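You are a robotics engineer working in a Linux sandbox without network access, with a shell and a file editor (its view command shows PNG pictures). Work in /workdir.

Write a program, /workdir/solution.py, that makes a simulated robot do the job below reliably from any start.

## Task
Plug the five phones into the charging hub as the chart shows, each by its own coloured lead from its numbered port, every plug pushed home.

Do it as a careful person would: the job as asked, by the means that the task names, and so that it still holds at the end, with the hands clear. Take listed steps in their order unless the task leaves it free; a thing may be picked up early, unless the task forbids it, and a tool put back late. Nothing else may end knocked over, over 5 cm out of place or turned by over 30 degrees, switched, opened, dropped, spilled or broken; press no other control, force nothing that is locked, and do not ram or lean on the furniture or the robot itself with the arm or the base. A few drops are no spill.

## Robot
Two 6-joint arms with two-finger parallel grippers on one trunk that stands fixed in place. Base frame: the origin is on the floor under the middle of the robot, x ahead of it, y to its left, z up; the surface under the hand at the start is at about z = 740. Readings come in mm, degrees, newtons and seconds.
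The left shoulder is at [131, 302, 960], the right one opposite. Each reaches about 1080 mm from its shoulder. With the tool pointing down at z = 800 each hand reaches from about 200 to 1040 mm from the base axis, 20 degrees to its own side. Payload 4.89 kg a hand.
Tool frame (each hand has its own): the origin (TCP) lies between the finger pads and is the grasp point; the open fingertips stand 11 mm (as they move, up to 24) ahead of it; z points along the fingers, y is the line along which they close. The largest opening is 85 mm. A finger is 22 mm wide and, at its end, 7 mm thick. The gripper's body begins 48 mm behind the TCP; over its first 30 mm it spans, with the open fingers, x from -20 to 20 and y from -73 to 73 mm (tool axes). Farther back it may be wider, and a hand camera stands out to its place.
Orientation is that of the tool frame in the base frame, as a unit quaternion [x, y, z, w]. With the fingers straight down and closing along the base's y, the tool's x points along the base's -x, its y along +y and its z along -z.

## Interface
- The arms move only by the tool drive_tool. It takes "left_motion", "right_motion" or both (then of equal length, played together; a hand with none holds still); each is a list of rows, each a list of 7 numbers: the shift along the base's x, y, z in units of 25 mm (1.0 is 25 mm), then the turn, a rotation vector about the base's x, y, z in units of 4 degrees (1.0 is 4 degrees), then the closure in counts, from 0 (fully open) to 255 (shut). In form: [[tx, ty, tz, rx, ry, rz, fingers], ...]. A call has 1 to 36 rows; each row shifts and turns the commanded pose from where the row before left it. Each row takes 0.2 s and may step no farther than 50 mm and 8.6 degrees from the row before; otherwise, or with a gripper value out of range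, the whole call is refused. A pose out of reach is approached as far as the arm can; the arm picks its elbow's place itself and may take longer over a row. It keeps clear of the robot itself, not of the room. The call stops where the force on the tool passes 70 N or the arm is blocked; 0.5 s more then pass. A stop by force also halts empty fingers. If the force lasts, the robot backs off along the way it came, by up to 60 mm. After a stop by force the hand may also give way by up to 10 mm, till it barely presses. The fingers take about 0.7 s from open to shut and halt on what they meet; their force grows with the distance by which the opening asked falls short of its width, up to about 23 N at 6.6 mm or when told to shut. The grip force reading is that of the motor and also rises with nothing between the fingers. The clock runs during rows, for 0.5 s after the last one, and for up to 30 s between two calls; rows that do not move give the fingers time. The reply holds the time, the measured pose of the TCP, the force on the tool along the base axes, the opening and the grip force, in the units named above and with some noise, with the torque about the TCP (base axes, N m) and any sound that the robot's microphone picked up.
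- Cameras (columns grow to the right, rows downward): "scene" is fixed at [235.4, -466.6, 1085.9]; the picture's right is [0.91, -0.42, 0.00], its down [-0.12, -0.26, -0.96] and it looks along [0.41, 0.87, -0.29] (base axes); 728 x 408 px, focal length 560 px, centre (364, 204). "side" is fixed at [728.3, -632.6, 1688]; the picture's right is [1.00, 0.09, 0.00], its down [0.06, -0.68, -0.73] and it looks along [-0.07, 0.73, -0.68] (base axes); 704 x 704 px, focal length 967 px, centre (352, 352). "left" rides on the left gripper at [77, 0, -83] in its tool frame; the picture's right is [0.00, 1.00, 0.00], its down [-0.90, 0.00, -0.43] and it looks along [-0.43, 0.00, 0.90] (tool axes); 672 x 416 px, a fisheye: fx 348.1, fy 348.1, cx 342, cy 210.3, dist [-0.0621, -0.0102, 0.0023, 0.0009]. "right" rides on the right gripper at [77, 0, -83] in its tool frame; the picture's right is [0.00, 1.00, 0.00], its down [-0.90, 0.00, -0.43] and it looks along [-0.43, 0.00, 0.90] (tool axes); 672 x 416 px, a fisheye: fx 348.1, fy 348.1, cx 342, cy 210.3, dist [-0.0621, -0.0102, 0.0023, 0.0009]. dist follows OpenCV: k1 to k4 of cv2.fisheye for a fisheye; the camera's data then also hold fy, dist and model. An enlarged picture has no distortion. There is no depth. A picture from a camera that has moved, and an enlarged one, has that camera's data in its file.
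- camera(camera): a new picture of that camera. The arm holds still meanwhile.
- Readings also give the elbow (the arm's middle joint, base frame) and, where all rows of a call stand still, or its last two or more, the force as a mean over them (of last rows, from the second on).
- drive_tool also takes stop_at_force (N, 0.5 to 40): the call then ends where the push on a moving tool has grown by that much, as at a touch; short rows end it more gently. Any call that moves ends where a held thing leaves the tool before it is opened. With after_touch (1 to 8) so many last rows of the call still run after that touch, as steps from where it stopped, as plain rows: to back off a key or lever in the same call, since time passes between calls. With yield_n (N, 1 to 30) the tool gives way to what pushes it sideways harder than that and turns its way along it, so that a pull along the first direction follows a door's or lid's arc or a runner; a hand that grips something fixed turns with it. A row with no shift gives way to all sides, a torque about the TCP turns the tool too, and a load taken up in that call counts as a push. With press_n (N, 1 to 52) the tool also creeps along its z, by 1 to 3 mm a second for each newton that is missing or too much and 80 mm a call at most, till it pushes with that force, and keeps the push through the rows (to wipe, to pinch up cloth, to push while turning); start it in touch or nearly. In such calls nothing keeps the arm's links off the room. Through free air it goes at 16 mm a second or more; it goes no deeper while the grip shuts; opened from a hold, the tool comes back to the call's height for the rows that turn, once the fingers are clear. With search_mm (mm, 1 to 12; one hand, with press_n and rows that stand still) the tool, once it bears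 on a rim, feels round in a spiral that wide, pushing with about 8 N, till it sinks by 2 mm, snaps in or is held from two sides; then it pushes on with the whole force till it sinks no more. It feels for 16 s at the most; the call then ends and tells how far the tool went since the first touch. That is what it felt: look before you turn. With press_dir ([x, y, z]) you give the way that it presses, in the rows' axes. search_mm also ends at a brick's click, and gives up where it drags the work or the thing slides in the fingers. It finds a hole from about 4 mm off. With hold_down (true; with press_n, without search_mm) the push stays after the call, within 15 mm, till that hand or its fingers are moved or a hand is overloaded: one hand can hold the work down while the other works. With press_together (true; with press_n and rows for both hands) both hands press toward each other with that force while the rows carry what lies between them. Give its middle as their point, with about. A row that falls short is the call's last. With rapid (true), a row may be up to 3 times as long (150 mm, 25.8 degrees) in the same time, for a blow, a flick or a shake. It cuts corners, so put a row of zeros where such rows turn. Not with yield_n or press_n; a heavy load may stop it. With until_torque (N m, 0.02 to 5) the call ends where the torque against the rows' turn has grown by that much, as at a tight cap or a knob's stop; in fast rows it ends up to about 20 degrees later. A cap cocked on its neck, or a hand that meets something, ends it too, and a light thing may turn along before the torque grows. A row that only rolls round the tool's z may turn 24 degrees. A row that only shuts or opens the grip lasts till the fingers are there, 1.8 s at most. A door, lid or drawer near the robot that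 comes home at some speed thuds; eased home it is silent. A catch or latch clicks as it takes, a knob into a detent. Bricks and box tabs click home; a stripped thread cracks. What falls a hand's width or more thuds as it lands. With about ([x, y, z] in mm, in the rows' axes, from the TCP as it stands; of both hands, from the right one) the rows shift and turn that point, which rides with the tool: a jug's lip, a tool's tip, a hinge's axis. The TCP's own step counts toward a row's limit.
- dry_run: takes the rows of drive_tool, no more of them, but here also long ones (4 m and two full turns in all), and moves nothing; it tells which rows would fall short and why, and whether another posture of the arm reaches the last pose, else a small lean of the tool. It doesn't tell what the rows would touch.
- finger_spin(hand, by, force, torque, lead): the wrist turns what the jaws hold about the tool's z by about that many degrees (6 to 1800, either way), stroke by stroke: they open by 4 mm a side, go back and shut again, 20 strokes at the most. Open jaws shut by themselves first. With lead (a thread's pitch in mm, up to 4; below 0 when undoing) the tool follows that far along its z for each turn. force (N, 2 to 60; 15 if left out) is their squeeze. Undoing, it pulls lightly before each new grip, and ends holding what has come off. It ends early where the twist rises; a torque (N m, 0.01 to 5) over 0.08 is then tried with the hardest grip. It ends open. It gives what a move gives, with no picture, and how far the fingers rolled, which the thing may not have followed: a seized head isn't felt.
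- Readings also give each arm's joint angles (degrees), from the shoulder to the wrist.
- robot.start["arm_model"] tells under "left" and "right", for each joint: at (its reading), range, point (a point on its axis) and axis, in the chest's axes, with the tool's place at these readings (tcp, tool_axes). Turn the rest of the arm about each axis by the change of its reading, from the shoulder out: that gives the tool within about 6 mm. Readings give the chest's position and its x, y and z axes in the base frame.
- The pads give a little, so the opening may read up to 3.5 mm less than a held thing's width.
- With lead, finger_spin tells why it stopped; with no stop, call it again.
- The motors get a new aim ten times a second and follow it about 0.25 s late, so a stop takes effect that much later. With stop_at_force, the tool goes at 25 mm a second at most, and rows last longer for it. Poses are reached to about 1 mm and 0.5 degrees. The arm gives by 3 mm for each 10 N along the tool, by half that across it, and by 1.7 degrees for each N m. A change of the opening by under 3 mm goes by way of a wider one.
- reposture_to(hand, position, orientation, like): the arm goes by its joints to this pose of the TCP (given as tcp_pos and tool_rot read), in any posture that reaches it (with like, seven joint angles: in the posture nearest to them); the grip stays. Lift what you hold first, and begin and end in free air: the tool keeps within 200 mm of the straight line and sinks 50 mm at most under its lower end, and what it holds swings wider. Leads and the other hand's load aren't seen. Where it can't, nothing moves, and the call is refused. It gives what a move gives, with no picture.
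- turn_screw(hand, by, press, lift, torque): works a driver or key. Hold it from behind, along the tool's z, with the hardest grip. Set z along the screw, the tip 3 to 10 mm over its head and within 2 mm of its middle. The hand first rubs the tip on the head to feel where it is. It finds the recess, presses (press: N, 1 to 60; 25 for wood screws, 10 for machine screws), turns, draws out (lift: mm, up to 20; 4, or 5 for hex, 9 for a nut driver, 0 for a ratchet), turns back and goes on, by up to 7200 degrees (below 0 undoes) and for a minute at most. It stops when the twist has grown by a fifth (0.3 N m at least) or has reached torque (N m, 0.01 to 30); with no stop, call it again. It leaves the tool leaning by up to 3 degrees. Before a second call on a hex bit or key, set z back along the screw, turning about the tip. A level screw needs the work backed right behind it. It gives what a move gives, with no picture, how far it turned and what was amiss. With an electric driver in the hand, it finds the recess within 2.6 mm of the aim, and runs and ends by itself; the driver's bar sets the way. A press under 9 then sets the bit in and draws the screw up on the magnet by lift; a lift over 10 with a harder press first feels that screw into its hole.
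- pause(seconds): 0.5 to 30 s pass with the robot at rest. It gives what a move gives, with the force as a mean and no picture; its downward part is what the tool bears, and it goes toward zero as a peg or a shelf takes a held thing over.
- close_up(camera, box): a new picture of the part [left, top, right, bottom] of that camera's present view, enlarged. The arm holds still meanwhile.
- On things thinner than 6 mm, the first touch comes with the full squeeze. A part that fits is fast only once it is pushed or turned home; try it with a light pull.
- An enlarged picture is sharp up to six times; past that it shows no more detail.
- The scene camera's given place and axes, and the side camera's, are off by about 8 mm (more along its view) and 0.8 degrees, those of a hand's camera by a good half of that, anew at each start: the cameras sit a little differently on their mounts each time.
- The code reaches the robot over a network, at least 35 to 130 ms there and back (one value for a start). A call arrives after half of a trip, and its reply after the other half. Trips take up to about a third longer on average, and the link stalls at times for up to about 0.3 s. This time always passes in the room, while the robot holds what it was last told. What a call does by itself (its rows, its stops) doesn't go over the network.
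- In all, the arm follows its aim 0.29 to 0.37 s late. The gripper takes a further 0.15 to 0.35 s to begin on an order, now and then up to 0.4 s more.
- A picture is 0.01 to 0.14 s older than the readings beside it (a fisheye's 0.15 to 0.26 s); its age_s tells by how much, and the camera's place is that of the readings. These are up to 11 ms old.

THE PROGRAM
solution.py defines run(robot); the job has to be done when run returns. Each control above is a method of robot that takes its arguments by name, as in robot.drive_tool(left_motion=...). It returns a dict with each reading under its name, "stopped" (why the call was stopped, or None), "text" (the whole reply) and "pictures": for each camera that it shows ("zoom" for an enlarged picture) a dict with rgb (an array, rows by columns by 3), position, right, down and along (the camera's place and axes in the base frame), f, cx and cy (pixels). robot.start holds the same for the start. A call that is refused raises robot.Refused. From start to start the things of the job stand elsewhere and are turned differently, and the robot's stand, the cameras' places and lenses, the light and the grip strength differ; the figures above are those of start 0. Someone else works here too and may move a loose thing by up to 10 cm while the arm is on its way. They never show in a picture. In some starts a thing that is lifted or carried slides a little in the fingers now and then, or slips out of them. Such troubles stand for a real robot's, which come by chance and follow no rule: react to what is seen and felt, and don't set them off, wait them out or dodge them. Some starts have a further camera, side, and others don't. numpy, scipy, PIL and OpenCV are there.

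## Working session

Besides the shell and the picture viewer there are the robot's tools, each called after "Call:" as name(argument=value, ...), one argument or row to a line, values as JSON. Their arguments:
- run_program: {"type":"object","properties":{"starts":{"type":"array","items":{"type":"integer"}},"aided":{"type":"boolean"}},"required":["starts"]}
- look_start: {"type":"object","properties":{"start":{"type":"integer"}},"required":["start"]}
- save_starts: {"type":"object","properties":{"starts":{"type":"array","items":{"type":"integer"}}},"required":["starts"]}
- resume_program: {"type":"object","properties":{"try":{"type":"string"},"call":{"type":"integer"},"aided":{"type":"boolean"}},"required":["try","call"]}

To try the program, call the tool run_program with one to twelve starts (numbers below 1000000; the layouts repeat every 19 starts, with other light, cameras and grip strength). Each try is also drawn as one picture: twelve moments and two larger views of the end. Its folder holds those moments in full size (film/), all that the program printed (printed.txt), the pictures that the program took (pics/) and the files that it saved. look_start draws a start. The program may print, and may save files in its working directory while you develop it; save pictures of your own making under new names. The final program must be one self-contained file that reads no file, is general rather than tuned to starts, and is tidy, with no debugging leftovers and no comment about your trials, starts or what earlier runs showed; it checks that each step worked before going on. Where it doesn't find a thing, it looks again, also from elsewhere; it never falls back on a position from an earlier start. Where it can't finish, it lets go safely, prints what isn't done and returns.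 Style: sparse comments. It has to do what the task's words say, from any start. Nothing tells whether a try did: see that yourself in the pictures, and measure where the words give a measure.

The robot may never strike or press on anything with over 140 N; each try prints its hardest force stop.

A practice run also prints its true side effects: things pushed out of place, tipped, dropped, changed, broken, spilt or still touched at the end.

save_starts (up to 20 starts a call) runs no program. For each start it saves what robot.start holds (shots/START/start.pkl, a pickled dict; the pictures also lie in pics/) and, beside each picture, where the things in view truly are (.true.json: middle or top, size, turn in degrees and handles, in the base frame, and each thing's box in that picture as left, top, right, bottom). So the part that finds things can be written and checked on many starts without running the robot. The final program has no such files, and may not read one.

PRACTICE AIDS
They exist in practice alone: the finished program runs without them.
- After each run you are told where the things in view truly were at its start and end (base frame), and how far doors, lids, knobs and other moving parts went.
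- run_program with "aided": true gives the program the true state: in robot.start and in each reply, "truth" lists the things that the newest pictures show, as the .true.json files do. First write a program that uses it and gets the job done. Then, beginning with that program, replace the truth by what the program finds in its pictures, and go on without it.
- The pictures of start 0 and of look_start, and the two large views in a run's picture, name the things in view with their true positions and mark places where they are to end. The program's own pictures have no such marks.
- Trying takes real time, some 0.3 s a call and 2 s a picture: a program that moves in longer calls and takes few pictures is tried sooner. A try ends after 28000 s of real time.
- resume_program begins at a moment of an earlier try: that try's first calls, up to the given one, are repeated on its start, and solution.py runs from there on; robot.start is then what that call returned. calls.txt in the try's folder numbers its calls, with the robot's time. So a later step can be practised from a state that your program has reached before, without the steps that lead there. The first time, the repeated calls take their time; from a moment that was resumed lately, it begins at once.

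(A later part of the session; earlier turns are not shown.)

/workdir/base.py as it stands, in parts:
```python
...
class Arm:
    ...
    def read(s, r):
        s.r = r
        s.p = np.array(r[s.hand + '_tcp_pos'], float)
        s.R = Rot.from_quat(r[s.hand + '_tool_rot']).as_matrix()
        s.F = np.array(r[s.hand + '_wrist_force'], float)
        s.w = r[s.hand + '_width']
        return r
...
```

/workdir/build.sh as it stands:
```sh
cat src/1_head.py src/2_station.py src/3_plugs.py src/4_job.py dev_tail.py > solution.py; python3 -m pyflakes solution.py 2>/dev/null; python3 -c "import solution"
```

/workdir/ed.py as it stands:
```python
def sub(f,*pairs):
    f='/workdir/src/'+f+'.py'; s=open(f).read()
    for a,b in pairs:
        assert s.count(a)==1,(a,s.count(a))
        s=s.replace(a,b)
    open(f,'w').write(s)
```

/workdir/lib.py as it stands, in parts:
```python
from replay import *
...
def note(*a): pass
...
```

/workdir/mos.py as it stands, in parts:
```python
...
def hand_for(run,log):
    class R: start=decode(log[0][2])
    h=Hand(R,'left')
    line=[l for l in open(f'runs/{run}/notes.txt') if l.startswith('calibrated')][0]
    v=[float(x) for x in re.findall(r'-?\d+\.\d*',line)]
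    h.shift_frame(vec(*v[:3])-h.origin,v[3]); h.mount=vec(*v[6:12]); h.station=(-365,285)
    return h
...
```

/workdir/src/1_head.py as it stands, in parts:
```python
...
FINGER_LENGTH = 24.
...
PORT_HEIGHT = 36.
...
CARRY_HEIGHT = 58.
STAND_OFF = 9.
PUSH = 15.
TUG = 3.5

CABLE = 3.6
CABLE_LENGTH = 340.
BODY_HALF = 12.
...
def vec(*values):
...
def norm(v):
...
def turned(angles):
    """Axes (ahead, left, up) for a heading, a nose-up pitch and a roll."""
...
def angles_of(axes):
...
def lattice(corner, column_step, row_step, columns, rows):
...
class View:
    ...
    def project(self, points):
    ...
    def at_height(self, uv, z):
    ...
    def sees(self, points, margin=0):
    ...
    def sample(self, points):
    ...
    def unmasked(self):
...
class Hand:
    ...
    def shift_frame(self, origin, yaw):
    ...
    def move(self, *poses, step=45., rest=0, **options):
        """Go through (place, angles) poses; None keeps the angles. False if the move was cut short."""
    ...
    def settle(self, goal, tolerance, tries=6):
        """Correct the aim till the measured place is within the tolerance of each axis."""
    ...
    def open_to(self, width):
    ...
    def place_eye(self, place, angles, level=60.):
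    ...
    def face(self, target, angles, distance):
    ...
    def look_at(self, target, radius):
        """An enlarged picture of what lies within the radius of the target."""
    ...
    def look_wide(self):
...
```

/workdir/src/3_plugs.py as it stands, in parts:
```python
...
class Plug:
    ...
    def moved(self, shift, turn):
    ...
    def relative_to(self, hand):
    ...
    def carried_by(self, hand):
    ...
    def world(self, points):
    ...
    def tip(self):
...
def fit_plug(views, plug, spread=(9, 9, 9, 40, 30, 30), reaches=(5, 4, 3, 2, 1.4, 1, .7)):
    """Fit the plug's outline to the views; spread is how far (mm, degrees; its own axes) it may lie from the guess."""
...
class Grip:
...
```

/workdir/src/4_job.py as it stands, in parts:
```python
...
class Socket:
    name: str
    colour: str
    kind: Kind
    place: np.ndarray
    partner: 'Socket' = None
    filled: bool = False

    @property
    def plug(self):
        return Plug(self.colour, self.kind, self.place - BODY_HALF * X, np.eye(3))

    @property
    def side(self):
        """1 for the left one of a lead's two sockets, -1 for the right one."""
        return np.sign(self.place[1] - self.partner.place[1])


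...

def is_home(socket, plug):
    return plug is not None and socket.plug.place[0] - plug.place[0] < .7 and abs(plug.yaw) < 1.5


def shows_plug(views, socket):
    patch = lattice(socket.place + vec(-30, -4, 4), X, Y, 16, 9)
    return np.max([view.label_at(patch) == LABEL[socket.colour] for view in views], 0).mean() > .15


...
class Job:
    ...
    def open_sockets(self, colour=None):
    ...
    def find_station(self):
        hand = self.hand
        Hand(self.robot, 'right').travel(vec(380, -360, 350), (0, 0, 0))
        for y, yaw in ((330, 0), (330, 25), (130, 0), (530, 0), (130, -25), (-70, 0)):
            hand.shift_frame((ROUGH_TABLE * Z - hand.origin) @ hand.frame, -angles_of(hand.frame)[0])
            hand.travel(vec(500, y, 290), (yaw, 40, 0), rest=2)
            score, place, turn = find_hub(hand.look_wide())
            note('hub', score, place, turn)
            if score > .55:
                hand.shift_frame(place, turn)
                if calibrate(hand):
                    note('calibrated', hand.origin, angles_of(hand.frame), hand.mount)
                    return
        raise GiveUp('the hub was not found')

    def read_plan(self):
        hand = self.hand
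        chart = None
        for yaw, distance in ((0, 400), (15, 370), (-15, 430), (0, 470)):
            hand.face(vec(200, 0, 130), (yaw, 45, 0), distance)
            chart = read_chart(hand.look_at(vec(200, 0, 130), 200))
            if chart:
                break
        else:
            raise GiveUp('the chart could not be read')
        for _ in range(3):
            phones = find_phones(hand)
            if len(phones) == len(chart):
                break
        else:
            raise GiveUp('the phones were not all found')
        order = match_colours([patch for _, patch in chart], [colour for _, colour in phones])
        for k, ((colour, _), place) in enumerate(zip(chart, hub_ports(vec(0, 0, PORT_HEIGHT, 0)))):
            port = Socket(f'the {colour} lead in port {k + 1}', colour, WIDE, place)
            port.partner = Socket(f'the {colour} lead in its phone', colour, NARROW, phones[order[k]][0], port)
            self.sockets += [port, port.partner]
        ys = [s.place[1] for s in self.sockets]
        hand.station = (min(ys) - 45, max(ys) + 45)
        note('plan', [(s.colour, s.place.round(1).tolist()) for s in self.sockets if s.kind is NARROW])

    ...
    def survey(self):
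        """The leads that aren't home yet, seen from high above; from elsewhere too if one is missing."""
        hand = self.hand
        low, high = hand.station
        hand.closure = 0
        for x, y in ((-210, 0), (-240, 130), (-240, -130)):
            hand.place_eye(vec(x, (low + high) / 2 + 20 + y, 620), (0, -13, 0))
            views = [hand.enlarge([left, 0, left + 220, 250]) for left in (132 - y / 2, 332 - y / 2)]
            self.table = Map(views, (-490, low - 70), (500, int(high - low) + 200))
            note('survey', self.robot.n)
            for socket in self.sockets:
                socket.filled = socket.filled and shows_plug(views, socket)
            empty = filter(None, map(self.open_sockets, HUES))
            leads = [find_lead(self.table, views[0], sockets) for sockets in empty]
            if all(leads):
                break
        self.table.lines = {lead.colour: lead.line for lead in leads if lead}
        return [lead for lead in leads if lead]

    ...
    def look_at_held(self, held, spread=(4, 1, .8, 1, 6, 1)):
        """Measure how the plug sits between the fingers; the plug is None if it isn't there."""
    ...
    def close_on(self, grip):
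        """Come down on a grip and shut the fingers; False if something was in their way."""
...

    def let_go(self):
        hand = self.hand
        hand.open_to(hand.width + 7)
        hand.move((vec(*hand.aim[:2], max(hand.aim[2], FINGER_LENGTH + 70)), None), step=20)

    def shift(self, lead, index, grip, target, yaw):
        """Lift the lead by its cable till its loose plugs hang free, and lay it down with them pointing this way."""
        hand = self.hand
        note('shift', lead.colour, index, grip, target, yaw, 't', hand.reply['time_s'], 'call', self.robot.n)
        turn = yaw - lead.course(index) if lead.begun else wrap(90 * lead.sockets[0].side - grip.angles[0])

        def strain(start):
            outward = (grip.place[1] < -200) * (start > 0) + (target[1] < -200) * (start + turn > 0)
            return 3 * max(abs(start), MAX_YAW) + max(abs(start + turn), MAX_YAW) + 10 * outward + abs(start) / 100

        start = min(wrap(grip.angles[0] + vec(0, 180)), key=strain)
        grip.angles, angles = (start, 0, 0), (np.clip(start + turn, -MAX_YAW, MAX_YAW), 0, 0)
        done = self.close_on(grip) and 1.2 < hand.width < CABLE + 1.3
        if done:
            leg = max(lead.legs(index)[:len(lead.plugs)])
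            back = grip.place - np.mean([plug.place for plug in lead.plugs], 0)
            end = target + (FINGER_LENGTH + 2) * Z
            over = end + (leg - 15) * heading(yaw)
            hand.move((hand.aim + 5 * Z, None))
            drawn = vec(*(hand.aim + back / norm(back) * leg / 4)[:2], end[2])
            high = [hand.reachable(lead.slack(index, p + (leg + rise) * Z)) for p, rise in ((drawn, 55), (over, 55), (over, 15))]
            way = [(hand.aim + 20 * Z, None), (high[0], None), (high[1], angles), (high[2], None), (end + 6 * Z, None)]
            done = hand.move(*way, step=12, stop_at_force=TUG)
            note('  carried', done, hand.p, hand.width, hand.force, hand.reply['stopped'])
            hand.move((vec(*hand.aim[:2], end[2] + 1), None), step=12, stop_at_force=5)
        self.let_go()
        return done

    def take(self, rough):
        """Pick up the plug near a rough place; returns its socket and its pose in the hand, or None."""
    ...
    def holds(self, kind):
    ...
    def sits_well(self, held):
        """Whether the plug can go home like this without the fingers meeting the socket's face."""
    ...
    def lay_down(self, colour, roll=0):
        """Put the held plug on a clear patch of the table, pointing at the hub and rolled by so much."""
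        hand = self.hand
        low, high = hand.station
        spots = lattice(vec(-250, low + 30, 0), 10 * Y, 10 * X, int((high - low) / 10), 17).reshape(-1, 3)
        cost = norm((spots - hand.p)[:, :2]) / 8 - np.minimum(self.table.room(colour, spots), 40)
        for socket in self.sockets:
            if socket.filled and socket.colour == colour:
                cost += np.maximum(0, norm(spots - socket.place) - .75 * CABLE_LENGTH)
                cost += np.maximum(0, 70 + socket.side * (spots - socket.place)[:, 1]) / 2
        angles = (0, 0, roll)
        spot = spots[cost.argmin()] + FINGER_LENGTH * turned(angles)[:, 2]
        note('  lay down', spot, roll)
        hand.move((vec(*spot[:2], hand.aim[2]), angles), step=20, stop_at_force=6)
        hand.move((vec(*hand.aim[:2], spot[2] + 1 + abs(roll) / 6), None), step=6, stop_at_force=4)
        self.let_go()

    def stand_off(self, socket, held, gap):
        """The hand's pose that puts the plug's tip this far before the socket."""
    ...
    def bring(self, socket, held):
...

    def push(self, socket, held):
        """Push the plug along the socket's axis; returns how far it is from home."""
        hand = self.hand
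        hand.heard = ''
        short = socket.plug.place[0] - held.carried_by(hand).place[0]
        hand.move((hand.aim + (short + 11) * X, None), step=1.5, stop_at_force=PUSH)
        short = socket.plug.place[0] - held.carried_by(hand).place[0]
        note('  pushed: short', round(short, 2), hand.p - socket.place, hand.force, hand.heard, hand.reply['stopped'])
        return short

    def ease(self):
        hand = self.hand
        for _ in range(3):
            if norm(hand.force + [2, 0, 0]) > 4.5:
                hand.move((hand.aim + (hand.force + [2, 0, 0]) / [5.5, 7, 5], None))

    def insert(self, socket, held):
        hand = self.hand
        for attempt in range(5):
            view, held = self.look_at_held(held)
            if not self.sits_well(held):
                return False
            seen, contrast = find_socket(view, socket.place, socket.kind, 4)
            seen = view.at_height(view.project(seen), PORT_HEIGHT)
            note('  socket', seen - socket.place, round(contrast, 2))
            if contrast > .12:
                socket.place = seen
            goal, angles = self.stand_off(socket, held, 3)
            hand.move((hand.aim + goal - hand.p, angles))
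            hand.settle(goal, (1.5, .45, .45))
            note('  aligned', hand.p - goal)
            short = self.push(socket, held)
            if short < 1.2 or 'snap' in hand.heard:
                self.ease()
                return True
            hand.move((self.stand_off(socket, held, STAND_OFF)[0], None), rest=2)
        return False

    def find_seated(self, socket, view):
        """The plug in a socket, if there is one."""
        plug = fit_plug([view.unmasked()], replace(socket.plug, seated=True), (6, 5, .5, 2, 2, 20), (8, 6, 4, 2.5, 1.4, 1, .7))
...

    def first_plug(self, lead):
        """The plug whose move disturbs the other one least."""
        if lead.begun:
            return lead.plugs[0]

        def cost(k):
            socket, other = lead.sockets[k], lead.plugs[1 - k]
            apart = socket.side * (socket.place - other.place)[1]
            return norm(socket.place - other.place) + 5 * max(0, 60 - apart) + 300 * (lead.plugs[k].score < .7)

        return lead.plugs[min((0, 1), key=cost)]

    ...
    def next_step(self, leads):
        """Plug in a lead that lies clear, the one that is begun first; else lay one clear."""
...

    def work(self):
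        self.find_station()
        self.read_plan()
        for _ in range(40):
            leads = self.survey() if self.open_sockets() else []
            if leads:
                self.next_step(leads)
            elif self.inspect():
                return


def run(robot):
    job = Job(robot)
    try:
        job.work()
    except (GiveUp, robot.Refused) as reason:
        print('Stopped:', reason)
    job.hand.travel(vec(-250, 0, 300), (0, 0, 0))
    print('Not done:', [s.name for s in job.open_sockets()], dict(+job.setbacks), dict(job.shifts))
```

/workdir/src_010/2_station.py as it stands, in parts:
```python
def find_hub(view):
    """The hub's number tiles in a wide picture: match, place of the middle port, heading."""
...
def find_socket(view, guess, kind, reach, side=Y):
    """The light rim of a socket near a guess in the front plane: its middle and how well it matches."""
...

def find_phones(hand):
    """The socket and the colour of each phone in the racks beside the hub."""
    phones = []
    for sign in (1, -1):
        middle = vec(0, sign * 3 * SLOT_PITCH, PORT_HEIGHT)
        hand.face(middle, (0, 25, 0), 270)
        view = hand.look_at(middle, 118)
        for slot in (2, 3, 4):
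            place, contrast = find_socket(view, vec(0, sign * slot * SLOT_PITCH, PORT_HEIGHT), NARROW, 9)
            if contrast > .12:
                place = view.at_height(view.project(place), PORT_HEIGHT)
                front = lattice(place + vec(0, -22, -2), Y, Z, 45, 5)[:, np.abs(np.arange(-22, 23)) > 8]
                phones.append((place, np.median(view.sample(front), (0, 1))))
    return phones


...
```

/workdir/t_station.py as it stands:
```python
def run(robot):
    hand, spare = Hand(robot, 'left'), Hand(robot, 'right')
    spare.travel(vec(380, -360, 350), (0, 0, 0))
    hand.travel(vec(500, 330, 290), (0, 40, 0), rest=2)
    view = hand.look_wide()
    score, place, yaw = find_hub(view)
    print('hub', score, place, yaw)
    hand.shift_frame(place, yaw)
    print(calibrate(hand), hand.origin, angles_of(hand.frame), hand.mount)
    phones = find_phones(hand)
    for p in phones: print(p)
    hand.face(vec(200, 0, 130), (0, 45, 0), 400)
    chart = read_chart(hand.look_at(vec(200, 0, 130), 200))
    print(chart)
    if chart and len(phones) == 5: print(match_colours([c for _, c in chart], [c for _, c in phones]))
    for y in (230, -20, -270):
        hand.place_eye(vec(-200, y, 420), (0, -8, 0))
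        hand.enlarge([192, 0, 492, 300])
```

View /workdir/v/a.png

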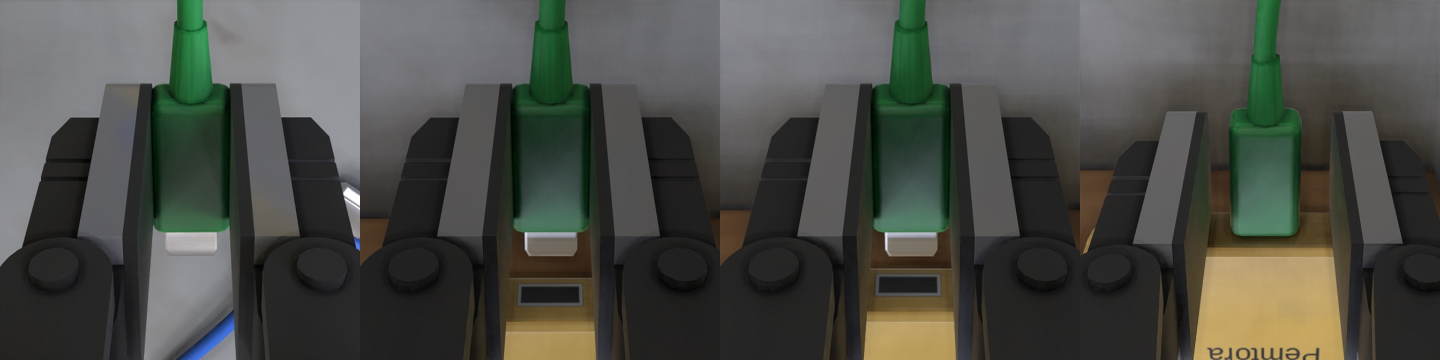

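```bash
cd /workdir; python3 - <<'E'
s=open('src/4_job.py').read()
def between(a,b,new):
    global s
    i=s.index(a); j=s.index(b,i) if b else len(s); s=s[:i]+new+s[j:]
def rep(a,b):
    global s
    assert s.count(a)==1,a; s=s.replace(a,b)
rep("    filled: bool = False\n","    filled: bool = False\n    home: bool = False\n")
between('def is_home','def shows_plug','''def find_seated(view, socket):
    """The plug that is in a socket, all or part of the way, if there is one."""
    view.unmasked()
    for out in (0, 10, 20):
        guess = replace(socket.plug, seated=True).moved(-out * X, np.eye(3))
        plug = fit_plug([view], guess, (6, 5, .5, 2, 2, 20), (8, 6, 4, 2.5, 1.4, 1, .7))
        note('  seated', socket.name, plug.place - socket.plug.place, angles_of(plug.axes), round(plug.score, 2))
        if plug.score > .5 and abs(plug.tip[1] - socket.place[1]) < 6:
            return plug
    return None


def is_home(socket, plug):
    return plug is not None and socket.plug.place[0] - plug.place[0] < .7 and abs(plug.yaw) < 1.5


''')
rep('''            score, place, turn = find_hub(hand.look_wide())
''','''            view = hand.look_wide()
            score, place, turn = find_hub(view)
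''')
rep('''                hand.shift_frame(place, turn)
''','''                table = place + lattice(vec(-150, -150, 0), 3 * Y, 3 * X, 100, 35) @ turned((turn, 0, 0)).T
                grey = np.median(view.sample(table)[view.sees(table)], 0)
                hand.balance *= np.clip(grey.mean() / grey, .8, 1.25)
                hand.shift_frame(place, turn)
''')
rep('''        for _ in range(3):
            phones = find_phones(hand)
''','''        for yaw, pitch in ((0, 25), (0, 8), (0, 42), (12, 20), (-12, 30)):
            phones = find_phones(hand, (yaw, pitch, 0))
''')
rep('''        hand.closure = 0
        for x, y in ((-210''','''        hand.closure = 0
        for x, y in ((-210''')
rep('''                socket.filled = socket.filled and shows_plug(views, socket)
''','''                if socket.filled != shows_plug(views, socket):
                    self.check(socket)
''')
rep('''            hand.move((vec(*hand.aim[:2], end[2] + 1), None), step=12, stop_at_force=5)
        self.let_go()
''','''            self.lower(end[2] + 1)
        self.let_go()
''')
rep('''    def let_go(self):
''','''    def lower(self, height):
        """Come down with what the fingers hold till it is on the table or meets something."""
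        hand = self.hand
        if hand.width > 1.2:
            hand.move((vec(*hand.aim[:2], height), None), step=8, stop_at_force=4)

    def let_go(self):
''')
rep('''        hand.move((vec(*hand.aim[:2], spot[2] + 1 + abs(roll) / 6), None), step=6, stop_at_force=4)
''','''        self.lower(spot[2] + 1 + abs(roll) / 6)
''')
between('    def push(self','    def first_plug','''    def push(self, socket, held):
        """Push the plug along the socket's axis; True if it went home."""
        hand = self.hand
        hand.heard = ''

        def short():
            return socket.plug.place[0] - held.carried_by(hand).place[0]

        hand.move((hand.aim + (short() + 11) * X, None), step=1.5, stop_at_force=PUSH)
        note('  pushed: short', round(short(), 2), hand.p - socket.place, hand.force, hand.heard, hand.reply['stopped'])
        if short() < 1.2 or 'snap' in hand.heard:
            self.ease()
            return True
        hand.move((self.stand_off(socket, held, STAND_OFF)[0], None), rest=2)
        return False

    def ease(self):
        hand = self.hand
        for _ in range(3):
            if norm(hand.force + [2, 0, 0]) > 4.5:
                hand.move((hand.aim + (hand.force + [2, 0, 0]) / [5.5, 7, 5], None))

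    def insert(self, socket, held):
        hand = self.hand
        for reach in (4, 4, 6, 8, 8):
            view, held = self.look_at_held(held)
            if not self.sits_well(held):
                return False
            seen, contrast = find_socket(view, socket.place, socket.kind, reach)
            seen = view.at_height(view.project(seen), PORT_HEIGHT)
            note('  socket', seen - socket.place, round(contrast, 2))
            if contrast > .12:
                socket.place = seen
            goal, angles = self.stand_off(socket, held, 3)
            hand.move((hand.aim + goal - hand.p, angles))
            hand.settle(goal, (1.5, .45, .45))
            note('  aligned', hand.p - goal)
            if self.push(socket, held):
                return True
        return False

    def withdraw(self, socket):
        hand = self.hand
        note('  failed', hand.width, hand.reply['stopped'])
        hand.move((hand.aim - 12 * X, None), (vec(hand.aim[0] - 15, hand.aim[1], CARRY_HEIGHT + 20), None))
        if hand.width > 1.2:
            self.lay_down(socket.colour)

    def reseat(self, socket, plug):
        """Straighten a plug that has been pulled askew or part of the way out, and push it home again."""
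        hand = self.hand
        note('reseat', socket.name, 'call', self.robot.n)
        place = vec(min(plug.place[0], -BODY_HALF), *socket.place[1:])
        aside = abs(plug.world(-BODY_HALF * X)[1] - place[1])
        grip = Grip(place - vec(3, 0, 5), (0, 0, 0), socket.kind.width + 9 + 2 * min(aside, 6))
        if self.close_on(grip) and self.holds(socket.kind):
            held = replace(socket.plug, place=place, gripped=True).relative_to(hand)
            if not self.push(socket, held) and not self.insert(socket, held):
                return self.withdraw(socket)
        self.let_go()

    def check(self, socket):
        """Look at a socket from above and put its plug right if it isn't home; True if it was."""
        hand = self.hand
        note('check', socket.name, self.robot.n)
        for attempt, y in enumerate((0, 25, -25)):
            hand.closure = 0
            hand.place_eye(socket.plug.place + vec(-18, y, 200), (0, -20, 0))
            plug = find_seated(hand.look_at(socket.plug.place - 6 * X, 40), socket)
            socket.filled, socket.home = plug is not None, is_home(socket, plug)
            if socket.home:
                return attempt == 0
            if plug and attempt < 2:
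                self.reseat(socket, plug)
        return False

    def plug_in(self, rough):
        hand = self.hand
        note('take', rough.colour, rough.place, 't', hand.reply['time_s'], 'call', self.robot.n)
        taken = self.take(rough)
        if taken is None:
            return False
        socket, held = taken
        if not (self.bring(socket, held) and self.insert(socket, held)):
            self.withdraw(socket)
            return False
        hand.open_to(socket.kind.width + 9)
        socket.filled = socket.home = is_home(socket, find_seated(hand.look_at(socket.plug.place, 30), socket))
        hand.move((hand.aim + 45 * Z, None), step=20)
        if not socket.home:
            self.check(socket)
        return socket.filled

''')
between('    def work(self',None,'''    def work(self):
        self.find_station()
        self.read_plan()
        inspections = 0
        for _ in range(MAX_STEPS):
            leads = self.survey() if self.open_sockets() else []
            if leads:
                self.next_step(leads)
                continue
            inspections += 1
            if all([self.check(s) for s in sorted(self.sockets, key=lambda s: s.place[1])]) or inspections > 3:
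                return

    def stand_clear(self):
        """Put down whatever is still held and raise the hand."""
        hand = self.hand
        hand.aim, hand.angles = hand.p.copy(), angles_of(hand.axes)
        if hand.closure == 255:
            self.lower(FINGER_LENGTH + 2)
            self.let_go()
        hand.move((vec(*hand.aim[:2], max(hand.aim[2], 250)), None))


def run(robot):
    job = Job(robot)
    try:
        job.work()
    except (GiveUp, robot.Refused) as reason:
        print('Stopped:', reason)
    finally:
        job.stand_clear()
    missing = [socket.name for socket in job.sockets if not socket.home] if job.sockets else ['all five leads']
    print('Not done: ' + ', '.join(missing) if missing else 'All ten plugs are home.')
    note('end', dict(+job.setbacks), dict(job.shifts))
''')
open('src/4_job.py','w').write(s)
from ed import sub
sub('1_head',("TUG = 3.5\n","TUG = 3.5\nMAX_STEPS = 45\n"))
sub('2_station',("def find_phones(hand):","def find_phones(hand, angles):"),("hand.face(middle, (0, 25, 0), 270)","hand.face(middle, angles, 270)"))
sub('4_job',("angles_of(hand.frame), hand.mount)","angles_of(hand.frame), hand.mount, hand.balance)"))
E
sed -i 's/h.station=(-365,285)/h.station=(-365,285); h.balance=np.float32(v[12:15] or [1,1,1])/' mos.py; sh build.sh
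```

```text
(no output)
```

Call:
run_program(
  starts=[2009,1011,1008,1015,2014,1010,2005,2019,6,9,10,12],
)

```text
start 2009: the program ran to its end; ended at 742 s after 344 calls; force stops 0; side effects: none; picture: runs/017_start2009/film.png
truly, at the start (base frame, mm): red charging lead middle [507.0, 625.0, 742.0]; wide red plug middle [584.0, 551.0, 744.0], turned -113.0 degrees; narrow red plug middle [613.0, 621.0, 744.0], turned -114.0 degrees; green charging lead middle [579.0, 460.0, 742.0]; wide green plug middle [674.0, 509.0, 744.0], turned -84.0 degrees; narrow green plug middle [681.0, 433.0, 744.0], turned -83.0 degrees; blue charging lead middle [560.0, 268.0, 742.0]; wide blue plug middle [666.0, 279.0, 744.0], turned -63.0 degrees; narrow blue plug middle [631.0, 347.0, 744.0], turned -63.0 degrees; yellow charging lead middle [561.0, 145.0, 742.0]; wide yellow plug middle [648.0, 202.0, 744.0], turned -73.0 degrees; narrow yellow plug middle [669.0, 129.0, 744.0], turned -73.0 degrees; orange charging lead middle [473.0, 60.0, 742.0]; wide orange plug middle [572.0, 101.0, 744.0], turned -89.0 degrees; narrow orange plug middle [573.0, 25.0, 744.0], turned -89.0 degrees; spray pump middle [520.0, -80.0, 784.0], turned -90.0 degrees
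truly, at the end (base frame, mm): red charging lead middle [625.0, 486.0, 759.0]; wide red plug middle [712.0, 385.0, 776.0], turned -90.0 degrees; narrow red plug middle [711.0, 585.0, 776.0], turned -90.0 degrees; green charging lead middle [633.0, 305.0, 764.0]; wide green plug middle [712.0, 425.0, 776.0], turned -90.0 degrees; narrow green plug middle [711.0, 185.0, 776.0], turned -90.0 degrees; blue charging lead middle [625.0, 405.0, 760.0]; wide blue plug middle [712.0, 305.0, 776.0], turned -90.0 degrees; narrow blue plug middle [711.0, 506.0, 776.0], turned -90.0 degrees; yellow charging lead middle [635.0, 227.0, 759.0]; wide yellow plug middle [712.0, 345.0, 776.0], turned -90.0 degrees; narrow yellow plug middle [711.0, 105.0, 776.0], turned -90.0 degrees; orange charging lead middle [634.0, 145.0, 761.0]; wide orange plug middle [712.0, 265.0, 776.0], turned -90.0 degrees; narrow orange plug middle [711.0, 25.0, 776.0], turned -90.0 degrees; white customer phone middle [795.0, 585.0, 776.0], turned -90.0 degrees
All ten plugs are home.
wall 734 cpu 27 calls 344

start 1011: the program ran to its end; ended at 760 s after 342 calls; force stops 0; side effects: none; picture: runs/017_start1011/film.png
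truly, at the start (base frame, mm): red charging lead middle [534.0, 612.0, 742.0]; wide red plug middle [607.0, 534.0, 744.0], turned -116.0 degrees; narrow red plug middle [639.0, 603.0, 744.0], turned -116.0 degrees; green charging lead middle [495.0, 370.0, 743.0]; wide green plug middle [603.0, 385.0, 744.0], turned -101.0 degrees; narrow green plug middle [581.0, 312.0, 744.0], turned -102.0 degrees; blue charging lead middle [562.0, 397.0, 742.0]; wide blue plug middle [664.0, 365.0, 744.0], turned -86.0 degrees; narrow blue plug middle [658.0, 441.0, 744.0], turned -86.0 degrees; yellow charging lead middle [619.0, 178.0, 742.0]; wide yellow plug middle [713.0, 202.0, 744.0], turned -98.0 degrees; narrow yellow plug middle [701.0, 127.0, 744.0], turned -98.0 degrees; orange charging lead middle [450.0, 180.0, 742.0]; wide orange plug middle [557.0, 177.0, 744.0], turned -113.0 degrees; narrow orange plug middle [526.0, 107.0, 744.0], turned -113.0 degrees; spray pump middle [520.0, -80.0, 784.0], turned -90.0 degrees
truly, at the end (base frame, mm): red charging lead middle [626.0, 486.0, 758.0]; wide red plug middle [712.0, 385.0, 776.0], turned -90.0 degrees; narrow red plug middle [711.0, 585.0, 776.0], turned -90.0 degrees; green charging lead middle [633.0, 305.0, 763.0]; wide green plug middle [712.0, 425.0, 776.0], turned -90.0 degrees; narrow green plug middle [711.0, 185.0, 776.0], turned -90.0 degrees; blue charging lead middle [625.0, 405.0, 760.0]; wide blue plug middle [712.0, 305.0, 776.0], turned -90.0 degrees; narrow blue plug middle [711.0, 505.0, 776.0], turned -90.0 degrees; yellow charging lead middle [638.0, 224.0, 762.0]; wide yellow plug middle [712.0, 345.0, 776.0], turned -90.0 degrees; narrow yellow plug middle [711.0, 105.0, 776.0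], turned -90.0 degrees; orange charging lead middle [636.0, 146.0, 758.0]; wide orange plug middle [712.0, 265.0, 776.0], turned -90.0 degrees; narrow orange plug middle [711.0, 25.0, 776.0], turned -90.0 degrees; white customer phone middle [795.0, 585.0, 776.0], turned -90.0 degrees
All ten plugs are home.
wall 696 cpu 30 calls 342

start 1008: the program ran to its end; ended at 637 s after 323 calls; force stops 0; side effects: none; picture: runs/017_start1008/film.png
truly, at the start (base frame, mm): red charging lead middle [487.0, 575.0, 742.0]; wide red plug middle [587.0, 535.0, 744.0], turned -91.0 degrees; narrow red plug middle [587.0, 611.0, 744.0], turned -91.0 degrees; green charging lead middle [508.0, 339.0, 742.0]; wide green plug middle [608.0, 376.0, 744.0], turned -91.0 degrees; narrow green plug middle [606.0, 300.0, 744.0], turned -90.0 degrees; blue charging lead middle [582.0, 387.0, 743.0]; wide blue plug middle [685.0, 358.0, 744.0], turned -85.0 degrees; narrow blue plug middle [678.0, 433.0, 744.0], turned -85.0 degrees; yellow charging lead middle [607.0, 160.0, 742.0]; wide yellow plug middle [695.0, 213.0, 744.0], turned -74.0 degrees; narrow yellow plug middle [715.0, 139.0, 744.0], turned -74.0 degrees; orange charging lead middle [492.0, 20.0, 742.0]; wide orange plug middle [558.0, 105.0, 744.0], turned -59.0 degrees; narrow orange plug middle [596.0, 40.0, 744.0], turned -59.0 degrees; spray pump middle [520.0, -80.0, 784.0], turned -90.0 degrees
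truly, at the end (base frame, mm): red charging lead middle [626.0, 486.0, 759.0]; wide red plug middle [712.0, 385.0, 776.0], turned -90.0 degrees; narrow red plug middle [711.0, 585.0, 776.0], turned -90.0 degrees; green charging lead middle [633.0, 305.0, 764.0]; wide green plug middle [712.0, 425.0, 776.0], turned -90.0 degrees; narrow green plug middle [711.0, 185.0, 776.0], turned -90.0 degrees; blue charging lead middle [625.0, 405.0, 760.0]; wide blue plug middle [712.0, 305.0, 776.0], turned -90.0 degrees; narrow blue plug middle [711.0, 505.0, 776.0], turned -90.0 degrees; yellow charging lead middle [635.0, 227.0, 760.0]; wide yellow plug middle [712.0, 345.0, 776.0], turned -90.0 degrees; narrow yellow plug middle [711.0, 105.0, 776.0], turned -90.0 degrees; orange charging lead middle [635.0, 145.0, 759.0]; wide orange plug middle [712.0, 265.0, 776.0], turned -90.0 degrees; narrow orange plug middle [711.0, 25.0, 776.0], turned -90.0 degrees; white customer phone middle [795.0, 585.0, 776.0], turned -90.0 degrees
All ten plugs are home.
wall 640 cpu 27 calls 323

start 1015: the program ran to its end; ended at 1304 s after 606 calls; force stops 0; side effects: none; picture: runs/017_start1015/film.png
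truly, at the start (base frame, mm): red charging lead middle [544.0, 525.0, 742.0]; wide red plug middle [642.0, 480.0, 744.0], turned -94.0 degrees; narrow red plug middle [646.0, 556.0, 744.0], turned -94.0 degrees; green charging lead middle [644.0, 406.0, 742.0]; wide green plug middle [747.0, 435.0, 744.0], turned -95.0 degrees; narrow green plug middle [739.0, 360.0, 744.0], turned -95.0 degrees; blue charging lead middle [663.0, 361.0, 744.0]; wide blue plug middle [761.0, 319.0, 744.0], turned -92.0 degrees; narrow blue plug middle [763.0, 395.0, 744.0], turned -93.0 degrees; yellow charging lead middle [697.0, 289.0, 742.0]; wide yellow plug middle [801.0, 263.0, 744.0], turned -125.0 degrees; narrow yellow plug middle [757.0, 201.0, 744.0], turned -125.0 degrees; orange charging lead middle [585.0, 86.0, 742.0]; wide orange plug middle [671.0, 150.0, 744.0], turned -74.0 degrees; narrow orange plug middle [691.0, 77.0, 744.0], turned -74.0 degrees; spray bottle middle [610.0, -203.0, 778.0], turned -90.0 degrees
truly, at the end (base frame, mm): red charging lead middle [726.0, 535.0, 758.0]; wide red plug middle [812.0, 435.0, 776.0], turned -90.0 degrees; narrow red plug middle [811.0, 635.0, 776.0], turned -90.0 degrees; green charging lead middle [735.0, 356.0, 759.0]; wide green plug middle [812.0, 475.0, 776.0], turned -90.0 degrees; narrow green plug middle [811.0, 235.0, 776.0], turned -90.0 degrees; blue charging lead middle [725.0, 455.0, 763.0]; wide blue plug middle [812.0, 355.0, 776.0], turned -90.0 degrees; narrow blue plug middle [811.0, 556.0, 776.0], turned -90.0 degrees; yellow charging lead middle [736.0, 278.0, 759.0]; wide yellow plug middle [812.0, 395.0, 776.0], turned -90.0 degrees; narrow yellow plug middle [811.0, 155.0, 776.0], turned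 -90.0 degrees; orange charging lead middle [756.0, 203.0, 772.0]; wide orange plug middle [812.0, 315.0, 776.0], turned 90.0 degrees; narrow orange plug middle [811.0, 75.0, 776.0], turned 90.0 degrees; white customer phone middle [895.0, 635.0, 776.0], turned -90.0 degrees
All ten plugs are home.
wall 1169 cpu 41 calls 606

start 2014: the program ran to its end; ended at 614 s after 310 calls; force stops 0; side effects: none; picture: runs/017_start2014/film.png
truly, at the start (base frame, mm): red charging lead middle [545.0, 560.0, 742.0]; wide red plug middle [648.0, 531.0, 744.0], turned -85.0 degrees; narrow red plug middle [640.0, 606.0, 744.0], turned -85.0 degrees; green charging lead middle [531.0, 329.0, 742.0]; wide green plug middle [627.0, 375.0, 744.0], turned -86.0 degrees; narrow green plug middle [634.0, 299.0, 744.0], turned -86.0 degrees; blue charging lead middle [554.0, 290.0, 743.0]; wide blue plug middle [656.0, 259.0, 744.0], turned -86.0 degrees; narrow blue plug middle [650.0, 335.0, 744.0], turned -86.0 degrees; yellow charging lead middle [450.0, 245.0, 744.0]; wide yellow plug middle [535.0, 303.0, 745.0], turned -78.0 degrees; narrow yellow plug middle [558.0, 235.0, 744.0], turned -78.0 degrees; orange charging lead middle [547.0, -23.0, 742.0]; wide orange plug middle [619.0, 39.0, 744.0], turned -56.0 degrees; narrow orange plug middle [660.0, -25.0, 744.0], turned -56.0 degrees; spray pump middle [520.0, -80.0, 784.0], turned -90.0 degrees
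truly, at the end (base frame, mm): red charging lead middle [625.0, 485.0, 759.0]; wide red plug middle [712.0, 385.0, 776.0], turned -90.0 degrees; narrow red plug middle [711.0, 585.0, 776.0], turned -90.0 degrees; green charging lead middle [634.0, 306.0, 761.0]; wide green plug middle [712.0, 425.0, 776.0], turned -90.0 degrees; narrow green plug middle [711.0, 185.0, 776.0], turned -90.0 degrees; blue charging lead middle [625.0, 404.0, 761.0]; wide blue plug middle [712.0, 305.0, 776.0], turned -90.0 degrees; narrow blue plug middle [711.0, 505.0, 776.0], turned -90.0 degrees; yellow charging lead middle [634.0, 225.0, 762.0]; wide yellow plug middle [712.0, 345.0, 776.0], turned -90.0 degrees; narrow yellow plug middle [711.0, 105.0, 776.0], turned -90.0 degrees; orange charging lead middle [636.0, 150.0, 759.0]; wide orange plug middle [712.0, 265.0, 776.0], turned -90.0 degrees; narrow orange plug middle [711.0, 25.0, 776.0], turned -90.0 degrees; white customer phone middle [795.0, 585.0, 776.0], turned -90.0 degrees
All ten plugs are home.
wall 611 cpu 25 calls 310

start 1010: the program ran to its end; ended at 744 s after 353 calls; force stops 0; side effects: none; picture: runs/017_start1010/film.png
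truly, at the start (base frame, mm): red charging lead middle [470.0, 434.0, 743.0]; wide red plug middle [573.0, 464.0, 745.0], turned -53.0 degrees; narrow red plug middle [527.0, 524.0, 744.0], turned -53.0 degrees; green charging lead middle [593.0, 451.0, 742.0]; wide green plug middle [700.0, 448.0, 744.0], turned -113.0 degrees; narrow green plug middle [670.0, 378.0, 744.0], turned -113.0 degrees; blue charging lead middle [562.0, 280.0, 742.0]; wide blue plug middle [645.0, 213.0, 744.0], turned -108.0 degrees; narrow blue plug middle [668.0, 286.0, 744.0], turned -108.0 degrees; yellow charging lead middle [489.0, 79.0, 742.0]; wide yellow plug middle [558.0, 161.0, 744.0], turned -61.0 degrees; narrow yellow plug middle [594.0, 94.0, 744.0], turned -61.0 degrees; orange charging lead middle [608.0, 82.0, 742.0]; wide orange plug middle [709.0, 123.0, 744.0], turned -130.0 degrees; narrow orange plug middle [660.0, 65.0, 744.0], turned -130.0 degrees; spray pump middle [520.0, -130.0, 784.0], turned -90.0 degrees
truly, at the end (base frame, mm): red charging lead middle [625.0, 435.0, 760.0]; wide red plug middle [712.0, 335.0, 776.0], turned -90.0 degrees; narrow red plug middle [711.0, 535.0, 776.0], turned -90.0 degrees; green charging lead middle [634.0, 255.0, 762.0]; wide green plug middle [712.0, 375.0, 776.0], turned -90.0 degrees; narrow green plug middle [711.0, 135.0, 776.0], turned -90.0 degrees; blue charging lead middle [626.0, 355.0, 758.0]; wide blue plug middle [712.0, 255.0, 776.0], turned -90.0 degrees; narrow blue plug middle [711.0, 455.0, 776.0], turned -90.0 degrees; yellow charging lead middle [635.0, 175.0, 759.0]; wide yellow plug middle [712.0, 295.0, 776.0], turned -90.0 degrees; narrow yellow plug middle [711.0, 55.0, 776.0], turned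 -90.0 degrees; orange charging lead middle [644.0, 85.0, 761.0]; wide orange plug middle [712.0, 215.0, 776.0], turned -90.0 degrees; narrow orange plug middle [711.0, -25.0, 776.0], turned -90.0 degrees; white customer phone middle [795.0, 535.0, 776.0], turned -90.0 degrees
All ten plugs are home.
wall 705 cpu 28 calls 353

start 2005: the program ran to its end; ended at 860 s after 359 calls; force stops 0; side effects: none; picture: runs/017_start2005/film.png
truly, at the start (base frame, mm): red charging lead middle [618.0, 649.0, 742.0]; wide red plug middle [702.0, 583.0, 744.0], turned -107.0 degrees; narrow red plug middle [724.0, 656.0, 744.0], turned -107.0 degrees; green charging lead middle [490.0, 444.0, 742.0]; wide green plug middle [598.0, 444.0, 744.0], turned -111.0 degrees; narrow green plug middle [570.0, 373.0, 744.0], turned -111.0 degrees; blue charging lead middle [599.0, 253.0, 742.0]; wide blue plug middle [682.0, 180.0, 744.0], turned -81.0 degrees; narrow blue plug middle [669.0, 255.0, 744.0], turned -81.0 degrees; yellow charging lead middle [526.0, 304.0, 742.0]; wide yellow plug middle [634.0, 310.0, 744.0], turned -108.0 degrees; narrow yellow plug middle [609.0, 238.0, 744.0], turned -108.0 degrees; orange charging lead middle [429.0, 181.0, 742.0]; wide orange plug middle [536.0, 165.0, 744.0], turned -119.0 degrees; narrow orange plug middle [497.0, 99.0, 744.0], turned -119.0 degrees; spray pump middle [520.0, -80.0, 784.0], turned -90.0 degrees
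truly, at the end (base frame, mm): red charging lead middle [626.0, 485.0, 759.0]; wide red plug middle [712.0, 385.0, 776.0], turned -90.0 degrees; narrow red plug middle [711.0, 585.0, 776.0], turned -90.0 degrees; green charging lead middle [635.0, 306.0, 761.0]; wide green plug middle [712.0, 425.0, 776.0], turned -90.0 degrees; narrow green plug middle [711.0, 185.0, 776.0], turned -90.0 degrees; blue charging lead middle [637.0, 422.0, 765.0]; wide blue plug middle [712.0, 305.0, 776.0], turned -90.0 degrees; narrow blue plug middle [711.0, 505.0, 776.0], turned -90.0 degrees; yellow charging lead middle [634.0, 225.0, 761.0]; wide yellow plug middle [712.0, 345.0, 776.0], turned -90.0 degrees; narrow yellow plug middle [711.0, 105.0, 776.0], turned -90.0 degrees; orange charging lead middle [635.0, 145.0, 759.0]; wide orange plug middle [712.0, 265.0, 776.0], turned -90.0 degrees; narrow orange plug middle [711.0, 25.0, 776.0], turned -90.0 degrees; white customer phone middle [795.0, 585.0, 776.0], turned -90.0 degrees
All ten plugs are home.
wall 801 cpu 31 calls 359

start 2019: the program ran to its end; ended at 603 s after 321 calls; force stops 0; side effects: none; picture: runs/017_start2019/film.png
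truly, at the start (base frame, mm): red charging lead middle [580.0, 577.0, 742.0]; wide red plug middle [673.0, 523.0, 744.0], turned -100.0 degrees; narrow red plug middle [684.0, 598.0, 744.0], turned -100.0 degrees; green charging lead middle [576.0, 398.0, 742.0]; wide green plug middle [663.0, 460.0, 744.0], turned -76.0 degrees; narrow green plug middle [681.0, 386.0, 744.0], turned -76.0 degrees; blue charging lead middle [559.0, 196.0, 742.0]; wide blue plug middle [664.0, 178.0, 744.0], turned -79.0 degrees; narrow blue plug middle [648.0, 252.0, 744.0], turned -79.0 degrees; yellow charging lead middle [491.0, 196.0, 743.0]; wide yellow plug middle [597.0, 213.0, 745.0], turned -100.0 degrees; narrow yellow plug middle [580.0, 140.0, 744.0], turned -101.0 degrees; orange charging lead middle [527.0, 89.0, 742.0]; wide orange plug middle [634.0, 82.0, 744.0], turned -114.0 degrees; narrow orange plug middle [601.0, 13.0, 744.0], turned -114.0 degrees; spray pump middle [520.0, -80.0, 784.0], turned -90.0 degrees
truly, at the end (base frame, mm): red charging lead middle [625.0, 486.0, 759.0]; wide red plug middle [712.0, 385.0, 776.0], turned -90.0 degrees; narrow red plug middle [711.0, 585.0, 776.0], turned -90.0 degrees; green charging lead middle [633.0, 306.0, 763.0]; wide green plug middle [712.0, 425.0, 776.0], turned -90.0 degrees; narrow green plug middle [711.0, 185.0, 776.0], turned -90.0 degrees; blue charging lead middle [625.0, 405.0, 761.0]; wide blue plug middle [712.0, 305.0, 776.0], turned -90.0 degrees; narrow blue plug middle [711.0, 505.0, 776.0], turned -90.0 degrees; yellow charging lead middle [635.0, 227.0, 757.0]; wide yellow plug middle [712.0, 345.0, 776.0], turned -90.0 degrees; narrow yellow plug middle [711.0, 106.0, 776.0], turned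 -90.0 degrees; orange charging lead middle [634.0, 145.0, 760.0]; wide orange plug middle [712.0, 265.0, 776.0], turned -90.0 degrees; narrow orange plug middle [711.0, 25.0, 776.0], turned -90.0 degrees; white customer phone middle [795.0, 585.0, 776.0], turned -90.0 degrees
All ten plugs are home.
wall 592 cpu 26 calls 321

start 6: the program ran to its end; ended at 655 s after 330 calls; force stops 0; side effects: none; picture: runs/017_start6/film.png
truly, at the start (base frame, mm): red charging lead middle [486.0, 584.0, 743.0]; wide red plug middle [578.0, 529.0, 745.0], turned -100.0 degrees; narrow red plug middle [590.0, 603.0, 744.0], turned -99.0 degrees; green charging lead middle [559.0, 549.0, 742.0]; wide green plug middle [663.0, 520.0, 744.0], turned -127.0 degrees; narrow green plug middle [614.0, 461.0, 744.0], turned -125.0 degrees; blue charging lead middle [577.0, 340.0, 742.0]; wide blue plug middle [681.0, 312.0, 744.0], turned -84.0 degrees; narrow blue plug middle [672.0, 388.0, 744.0], turned -84.0 degrees; yellow charging lead middle [597.0, 210.0, 742.0]; wide yellow plug middle [703.0, 194.0, 744.0], turned -120.0 degrees; narrow yellow plug middle [664.0, 128.0, 744.0], turned -120.0 degrees; orange charging lead middle [450.0, 80.0, 742.0]; wide orange plug middle [555.0, 102.0, 744.0], turned -99.0 degrees; narrow orange plug middle [542.0, 27.0, 744.0], turned -99.0 degrees; spray pump middle [520.0, -80.0, 784.0], turned -90.0 degrees
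truly, at the end (base frame, mm): red charging lead middle [625.0, 486.0, 759.0]; wide red plug middle [712.0, 385.0, 776.0], turned -90.0 degrees; narrow red plug middle [711.0, 585.0, 776.0], turned -90.0 degrees; green charging lead middle [632.0, 305.0, 766.0]; wide green plug middle [712.0, 425.0, 776.0], turned -90.0 degrees; narrow green plug middle [711.0, 186.0, 776.0], turned -90.0 degrees; blue charging lead middle [625.0, 405.0, 761.0]; wide blue plug middle [712.0, 305.0, 776.0], turned -90.0 degrees; narrow blue plug middle [711.0, 505.0, 776.0], turned -90.0 degrees; yellow charging lead middle [635.0, 228.0, 759.0]; wide yellow plug middle [712.0, 345.0, 777.0], turned -90.0 degrees; narrow yellow plug middle [711.0, 106.0, 776.0], turned -90.0 degrees; orange charging lead middle [634.0, 145.0, 760.0]; wide orange plug middle [712.0, 265.0, 776.0], turned -90.0 degrees; narrow orange plug middle [711.0, 25.0, 776.0], turned -90.0 degrees; white customer phone middle [795.0, 585.0, 776.0], turned -90.0 degrees
All ten plugs are home.
wall 645 cpu 31 calls 330

start 9: the program ran to its end; ended at 663 s after 332 calls; force stops 0; side effects: none; picture: runs/017_start9/film.png
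truly, at the start (base frame, mm): red charging lead middle [632.0, 524.0, 742.0]; wide red plug middle [739.0, 511.0, 744.0], turned -76.0 degrees; narrow red plug middle [719.0, 585.0, 744.0], turned -76.0 degrees; green charging lead middle [539.0, 400.0, 742.0]; wide green plug middle [639.0, 437.0, 744.0], turned -90.0 degrees; narrow green plug middle [638.0, 361.0, 744.0], turned -90.0 degrees; blue charging lead middle [630.0, 230.0, 742.0]; wide blue plug middle [722.0, 176.0, 744.0], turned -99.0 degrees; narrow blue plug middle [733.0, 252.0, 744.0], turned -99.0 degrees; yellow charging lead middle [499.0, 246.0, 743.0]; wide yellow plug middle [585.0, 311.0, 744.0], turned -74.0 degrees; narrow yellow plug middle [604.0, 238.0, 744.0], turned -74.0 degrees; orange charging lead middle [606.0, 41.0, 742.0]; wide orange plug middle [707.0, 76.0, 744.0], turned -92.0 degrees; narrow orange plug middle [704.0, 0.0, 744.0], turned -92.0 degrees; spray pump middle [570.0, -80.0, 784.0], turned -90.0 degrees
truly, at the end (base frame, mm): red charging lead middle [676.0, 485.0, 759.0]; wide red plug middle [762.0, 385.0, 776.0], turned -90.0 degrees; narrow red plug middle [761.0, 585.0, 776.0], turned -90.0 degrees; green charging lead middle [683.0, 306.0, 762.0]; wide green plug middle [762.0, 425.0, 776.0], turned -90.0 degrees; narrow green plug middle [761.0, 185.0, 776.0], turned -91.0 degrees; blue charging lead middle [675.0, 404.0, 761.0]; wide blue plug middle [762.0, 305.0, 776.0], turned -90.0 degrees; narrow blue plug middle [761.0, 505.0, 776.0], turned -90.0 degrees; yellow charging lead middle [684.0, 226.0, 759.0]; wide yellow plug middle [762.0, 345.0, 776.0], turned -90.0 degrees; narrow yellow plug middle [761.0, 105.0, 776.0], turned -90.0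 degrees; orange charging lead middle [685.0, 145.0, 759.0]; wide orange plug middle [762.0, 265.0, 776.0], turned -90.0 degrees; narrow orange plug middle [761.0, 25.0, 776.0], turned -90.0 degrees; white customer phone middle [845.0, 585.0, 776.0], turned -90.0 degrees
All ten plugs are home.
wall 672 cpu 26 calls 332

start 10: the program ran to its end; ended at 894 s after 396 calls; force stops 0; side effects: none; picture: runs/017_start10/film.png
truly, at the start (base frame, mm): red charging lead middle [618.0, 649.0, 742.0]; wide red plug middle [702.0, 583.0, 744.0], turned -107.0 degrees; narrow red plug middle [724.0, 656.0, 744.0], turned -107.0 degrees; green charging lead middle [490.0, 444.0, 742.0]; wide green plug middle [598.0, 444.0, 744.0], turned -111.0 degrees; narrow green plug middle [570.0, 373.0, 744.0], turned -111.0 degrees; blue charging lead middle [599.0, 253.0, 742.0]; wide blue plug middle [682.0, 180.0, 744.0], turned -81.0 degrees; narrow blue plug middle [669.0, 255.0, 744.0], turned -81.0 degrees; yellow charging lead middle [526.0, 304.0, 742.0]; wide yellow plug middle [634.0, 310.0, 744.0], turned -108.0 degrees; narrow yellow plug middle [609.0, 238.0, 744.0], turned -108.0 degrees; orange charging lead middle [429.0, 181.0, 742.0]; wide orange plug middle [536.0, 165.0, 744.0], turned -119.0 degrees; narrow orange plug middle [497.0, 99.0, 744.0], turned -119.0 degrees; spray pump middle [520.0, -80.0, 784.0], turned -90.0 degrees
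truly, at the end (base frame, mm): red charging lead middle [626.0, 485.0, 758.0]; wide red plug middle [712.0, 385.0, 776.0], turned -90.0 degrees; narrow red plug middle [711.0, 585.0, 776.0], turned -90.0 degrees; green charging lead middle [634.0, 305.0, 763.0]; wide green plug middle [712.0, 425.0, 777.0], turned -90.0 degrees; narrow green plug middle [711.0, 185.0, 776.0], turned -90.0 degrees; blue charging lead middle [639.0, 423.0, 764.0]; wide blue plug middle [712.0, 305.0, 776.0], turned -90.0 degrees; narrow blue plug middle [711.0, 505.0, 776.0], turned -90.0 degrees; yellow charging lead middle [635.0, 225.0, 759.0]; wide yellow plug middle [712.0, 345.0, 776.0], turned -90.0 degrees; narrow yellow plug middle [711.0, 105.0, 776.0], turned -90.0 degrees; orange charging lead middle [635.0, 145.0, 759.0]; wide orange plug middle [712.0, 265.0, 776.0], turned -90.0 degrees; narrow orange plug middle [711.0, 25.0, 776.0], turned -90.0 degrees; white customer phone middle [795.0, 585.0, 776.0], turned -90.0 degrees
All ten plugs are home.
wall 854 cpu 33 calls 396

start 12: the program ran to its end; ended at 730 s after 357 calls; force stops 0; side effects: none; picture: runs/017_start12/film.png
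truly, at the start (base frame, mm): red charging lead middle [610.0, 619.0, 742.0]; wide red plug middle [691.0, 548.0, 744.0], turned -111.0 degrees; narrow red plug middle [716.0, 620.0, 744.0], turned -111.0 degrees; green charging lead middle [486.0, 417.0, 742.0]; wide green plug middle [588.0, 453.0, 744.0], turned -91.0 degrees; narrow green plug middle [584.0, 378.0, 744.0], turned -92.0 degrees; blue charging lead middle [537.0, 331.0, 742.0]; wide blue plug middle [622.0, 266.0, 744.0], turned -107.0 degrees; narrow blue plug middle [643.0, 339.0, 744.0], turned -107.0 degrees; yellow charging lead middle [484.0, 172.0, 742.0]; wide yellow plug middle [580.0, 221.0, 744.0], turned -83.0 degrees; narrow yellow plug middle [587.0, 146.0, 744.0], turned -83.0 degrees; orange charging lead middle [562.0, 135.0, 743.0]; wide orange plug middle [650.0, 196.0, 744.0], turned -76.0 degrees; narrow orange plug middle [668.0, 122.0, 744.0], turned -76.0 degrees; spray pump middle [520.0, -80.0, 784.0], turned -90.0 degrees
truly, at the end (base frame, mm): red charging lead middle [626.0, 486.0, 759.0]; wide red plug middle [712.0, 385.0, 776.0], turned -90.0 degrees; narrow red plug middle [711.0, 585.0, 776.0], turned -90.0 degrees; green charging lead middle [633.0, 305.0, 764.0]; wide green plug middle [712.0, 425.0, 776.0], turned -90.0 degrees; narrow green plug middle [711.0, 185.0, 776.0], turned -90.0 degrees; blue charging lead middle [625.0, 405.0, 760.0]; wide blue plug middle [712.0, 305.0, 776.0], turned -90.0 degrees; narrow blue plug middle [711.0, 505.0, 776.0], turned -90.0 degrees; yellow charging lead middle [635.0, 226.0, 760.0]; wide yellow plug middle [712.0, 345.0, 776.0], turned -90.0 degrees; narrow yellow plug middle [711.0, 105.0, 776.0],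 turned -90.0 degrees; orange charging lead middle [635.0, 146.0, 759.0]; wide orange plug middle [712.0, 265.0, 776.0], turned -90.0 degrees; narrow orange plug middle [711.0, 26.0, 776.0], turned -90.0 degrees; white customer phone middle [795.0, 585.0, 776.0], turned -90.0 degrees
All ten plugs are home.
wall 712 cpu 29 calls 357
```

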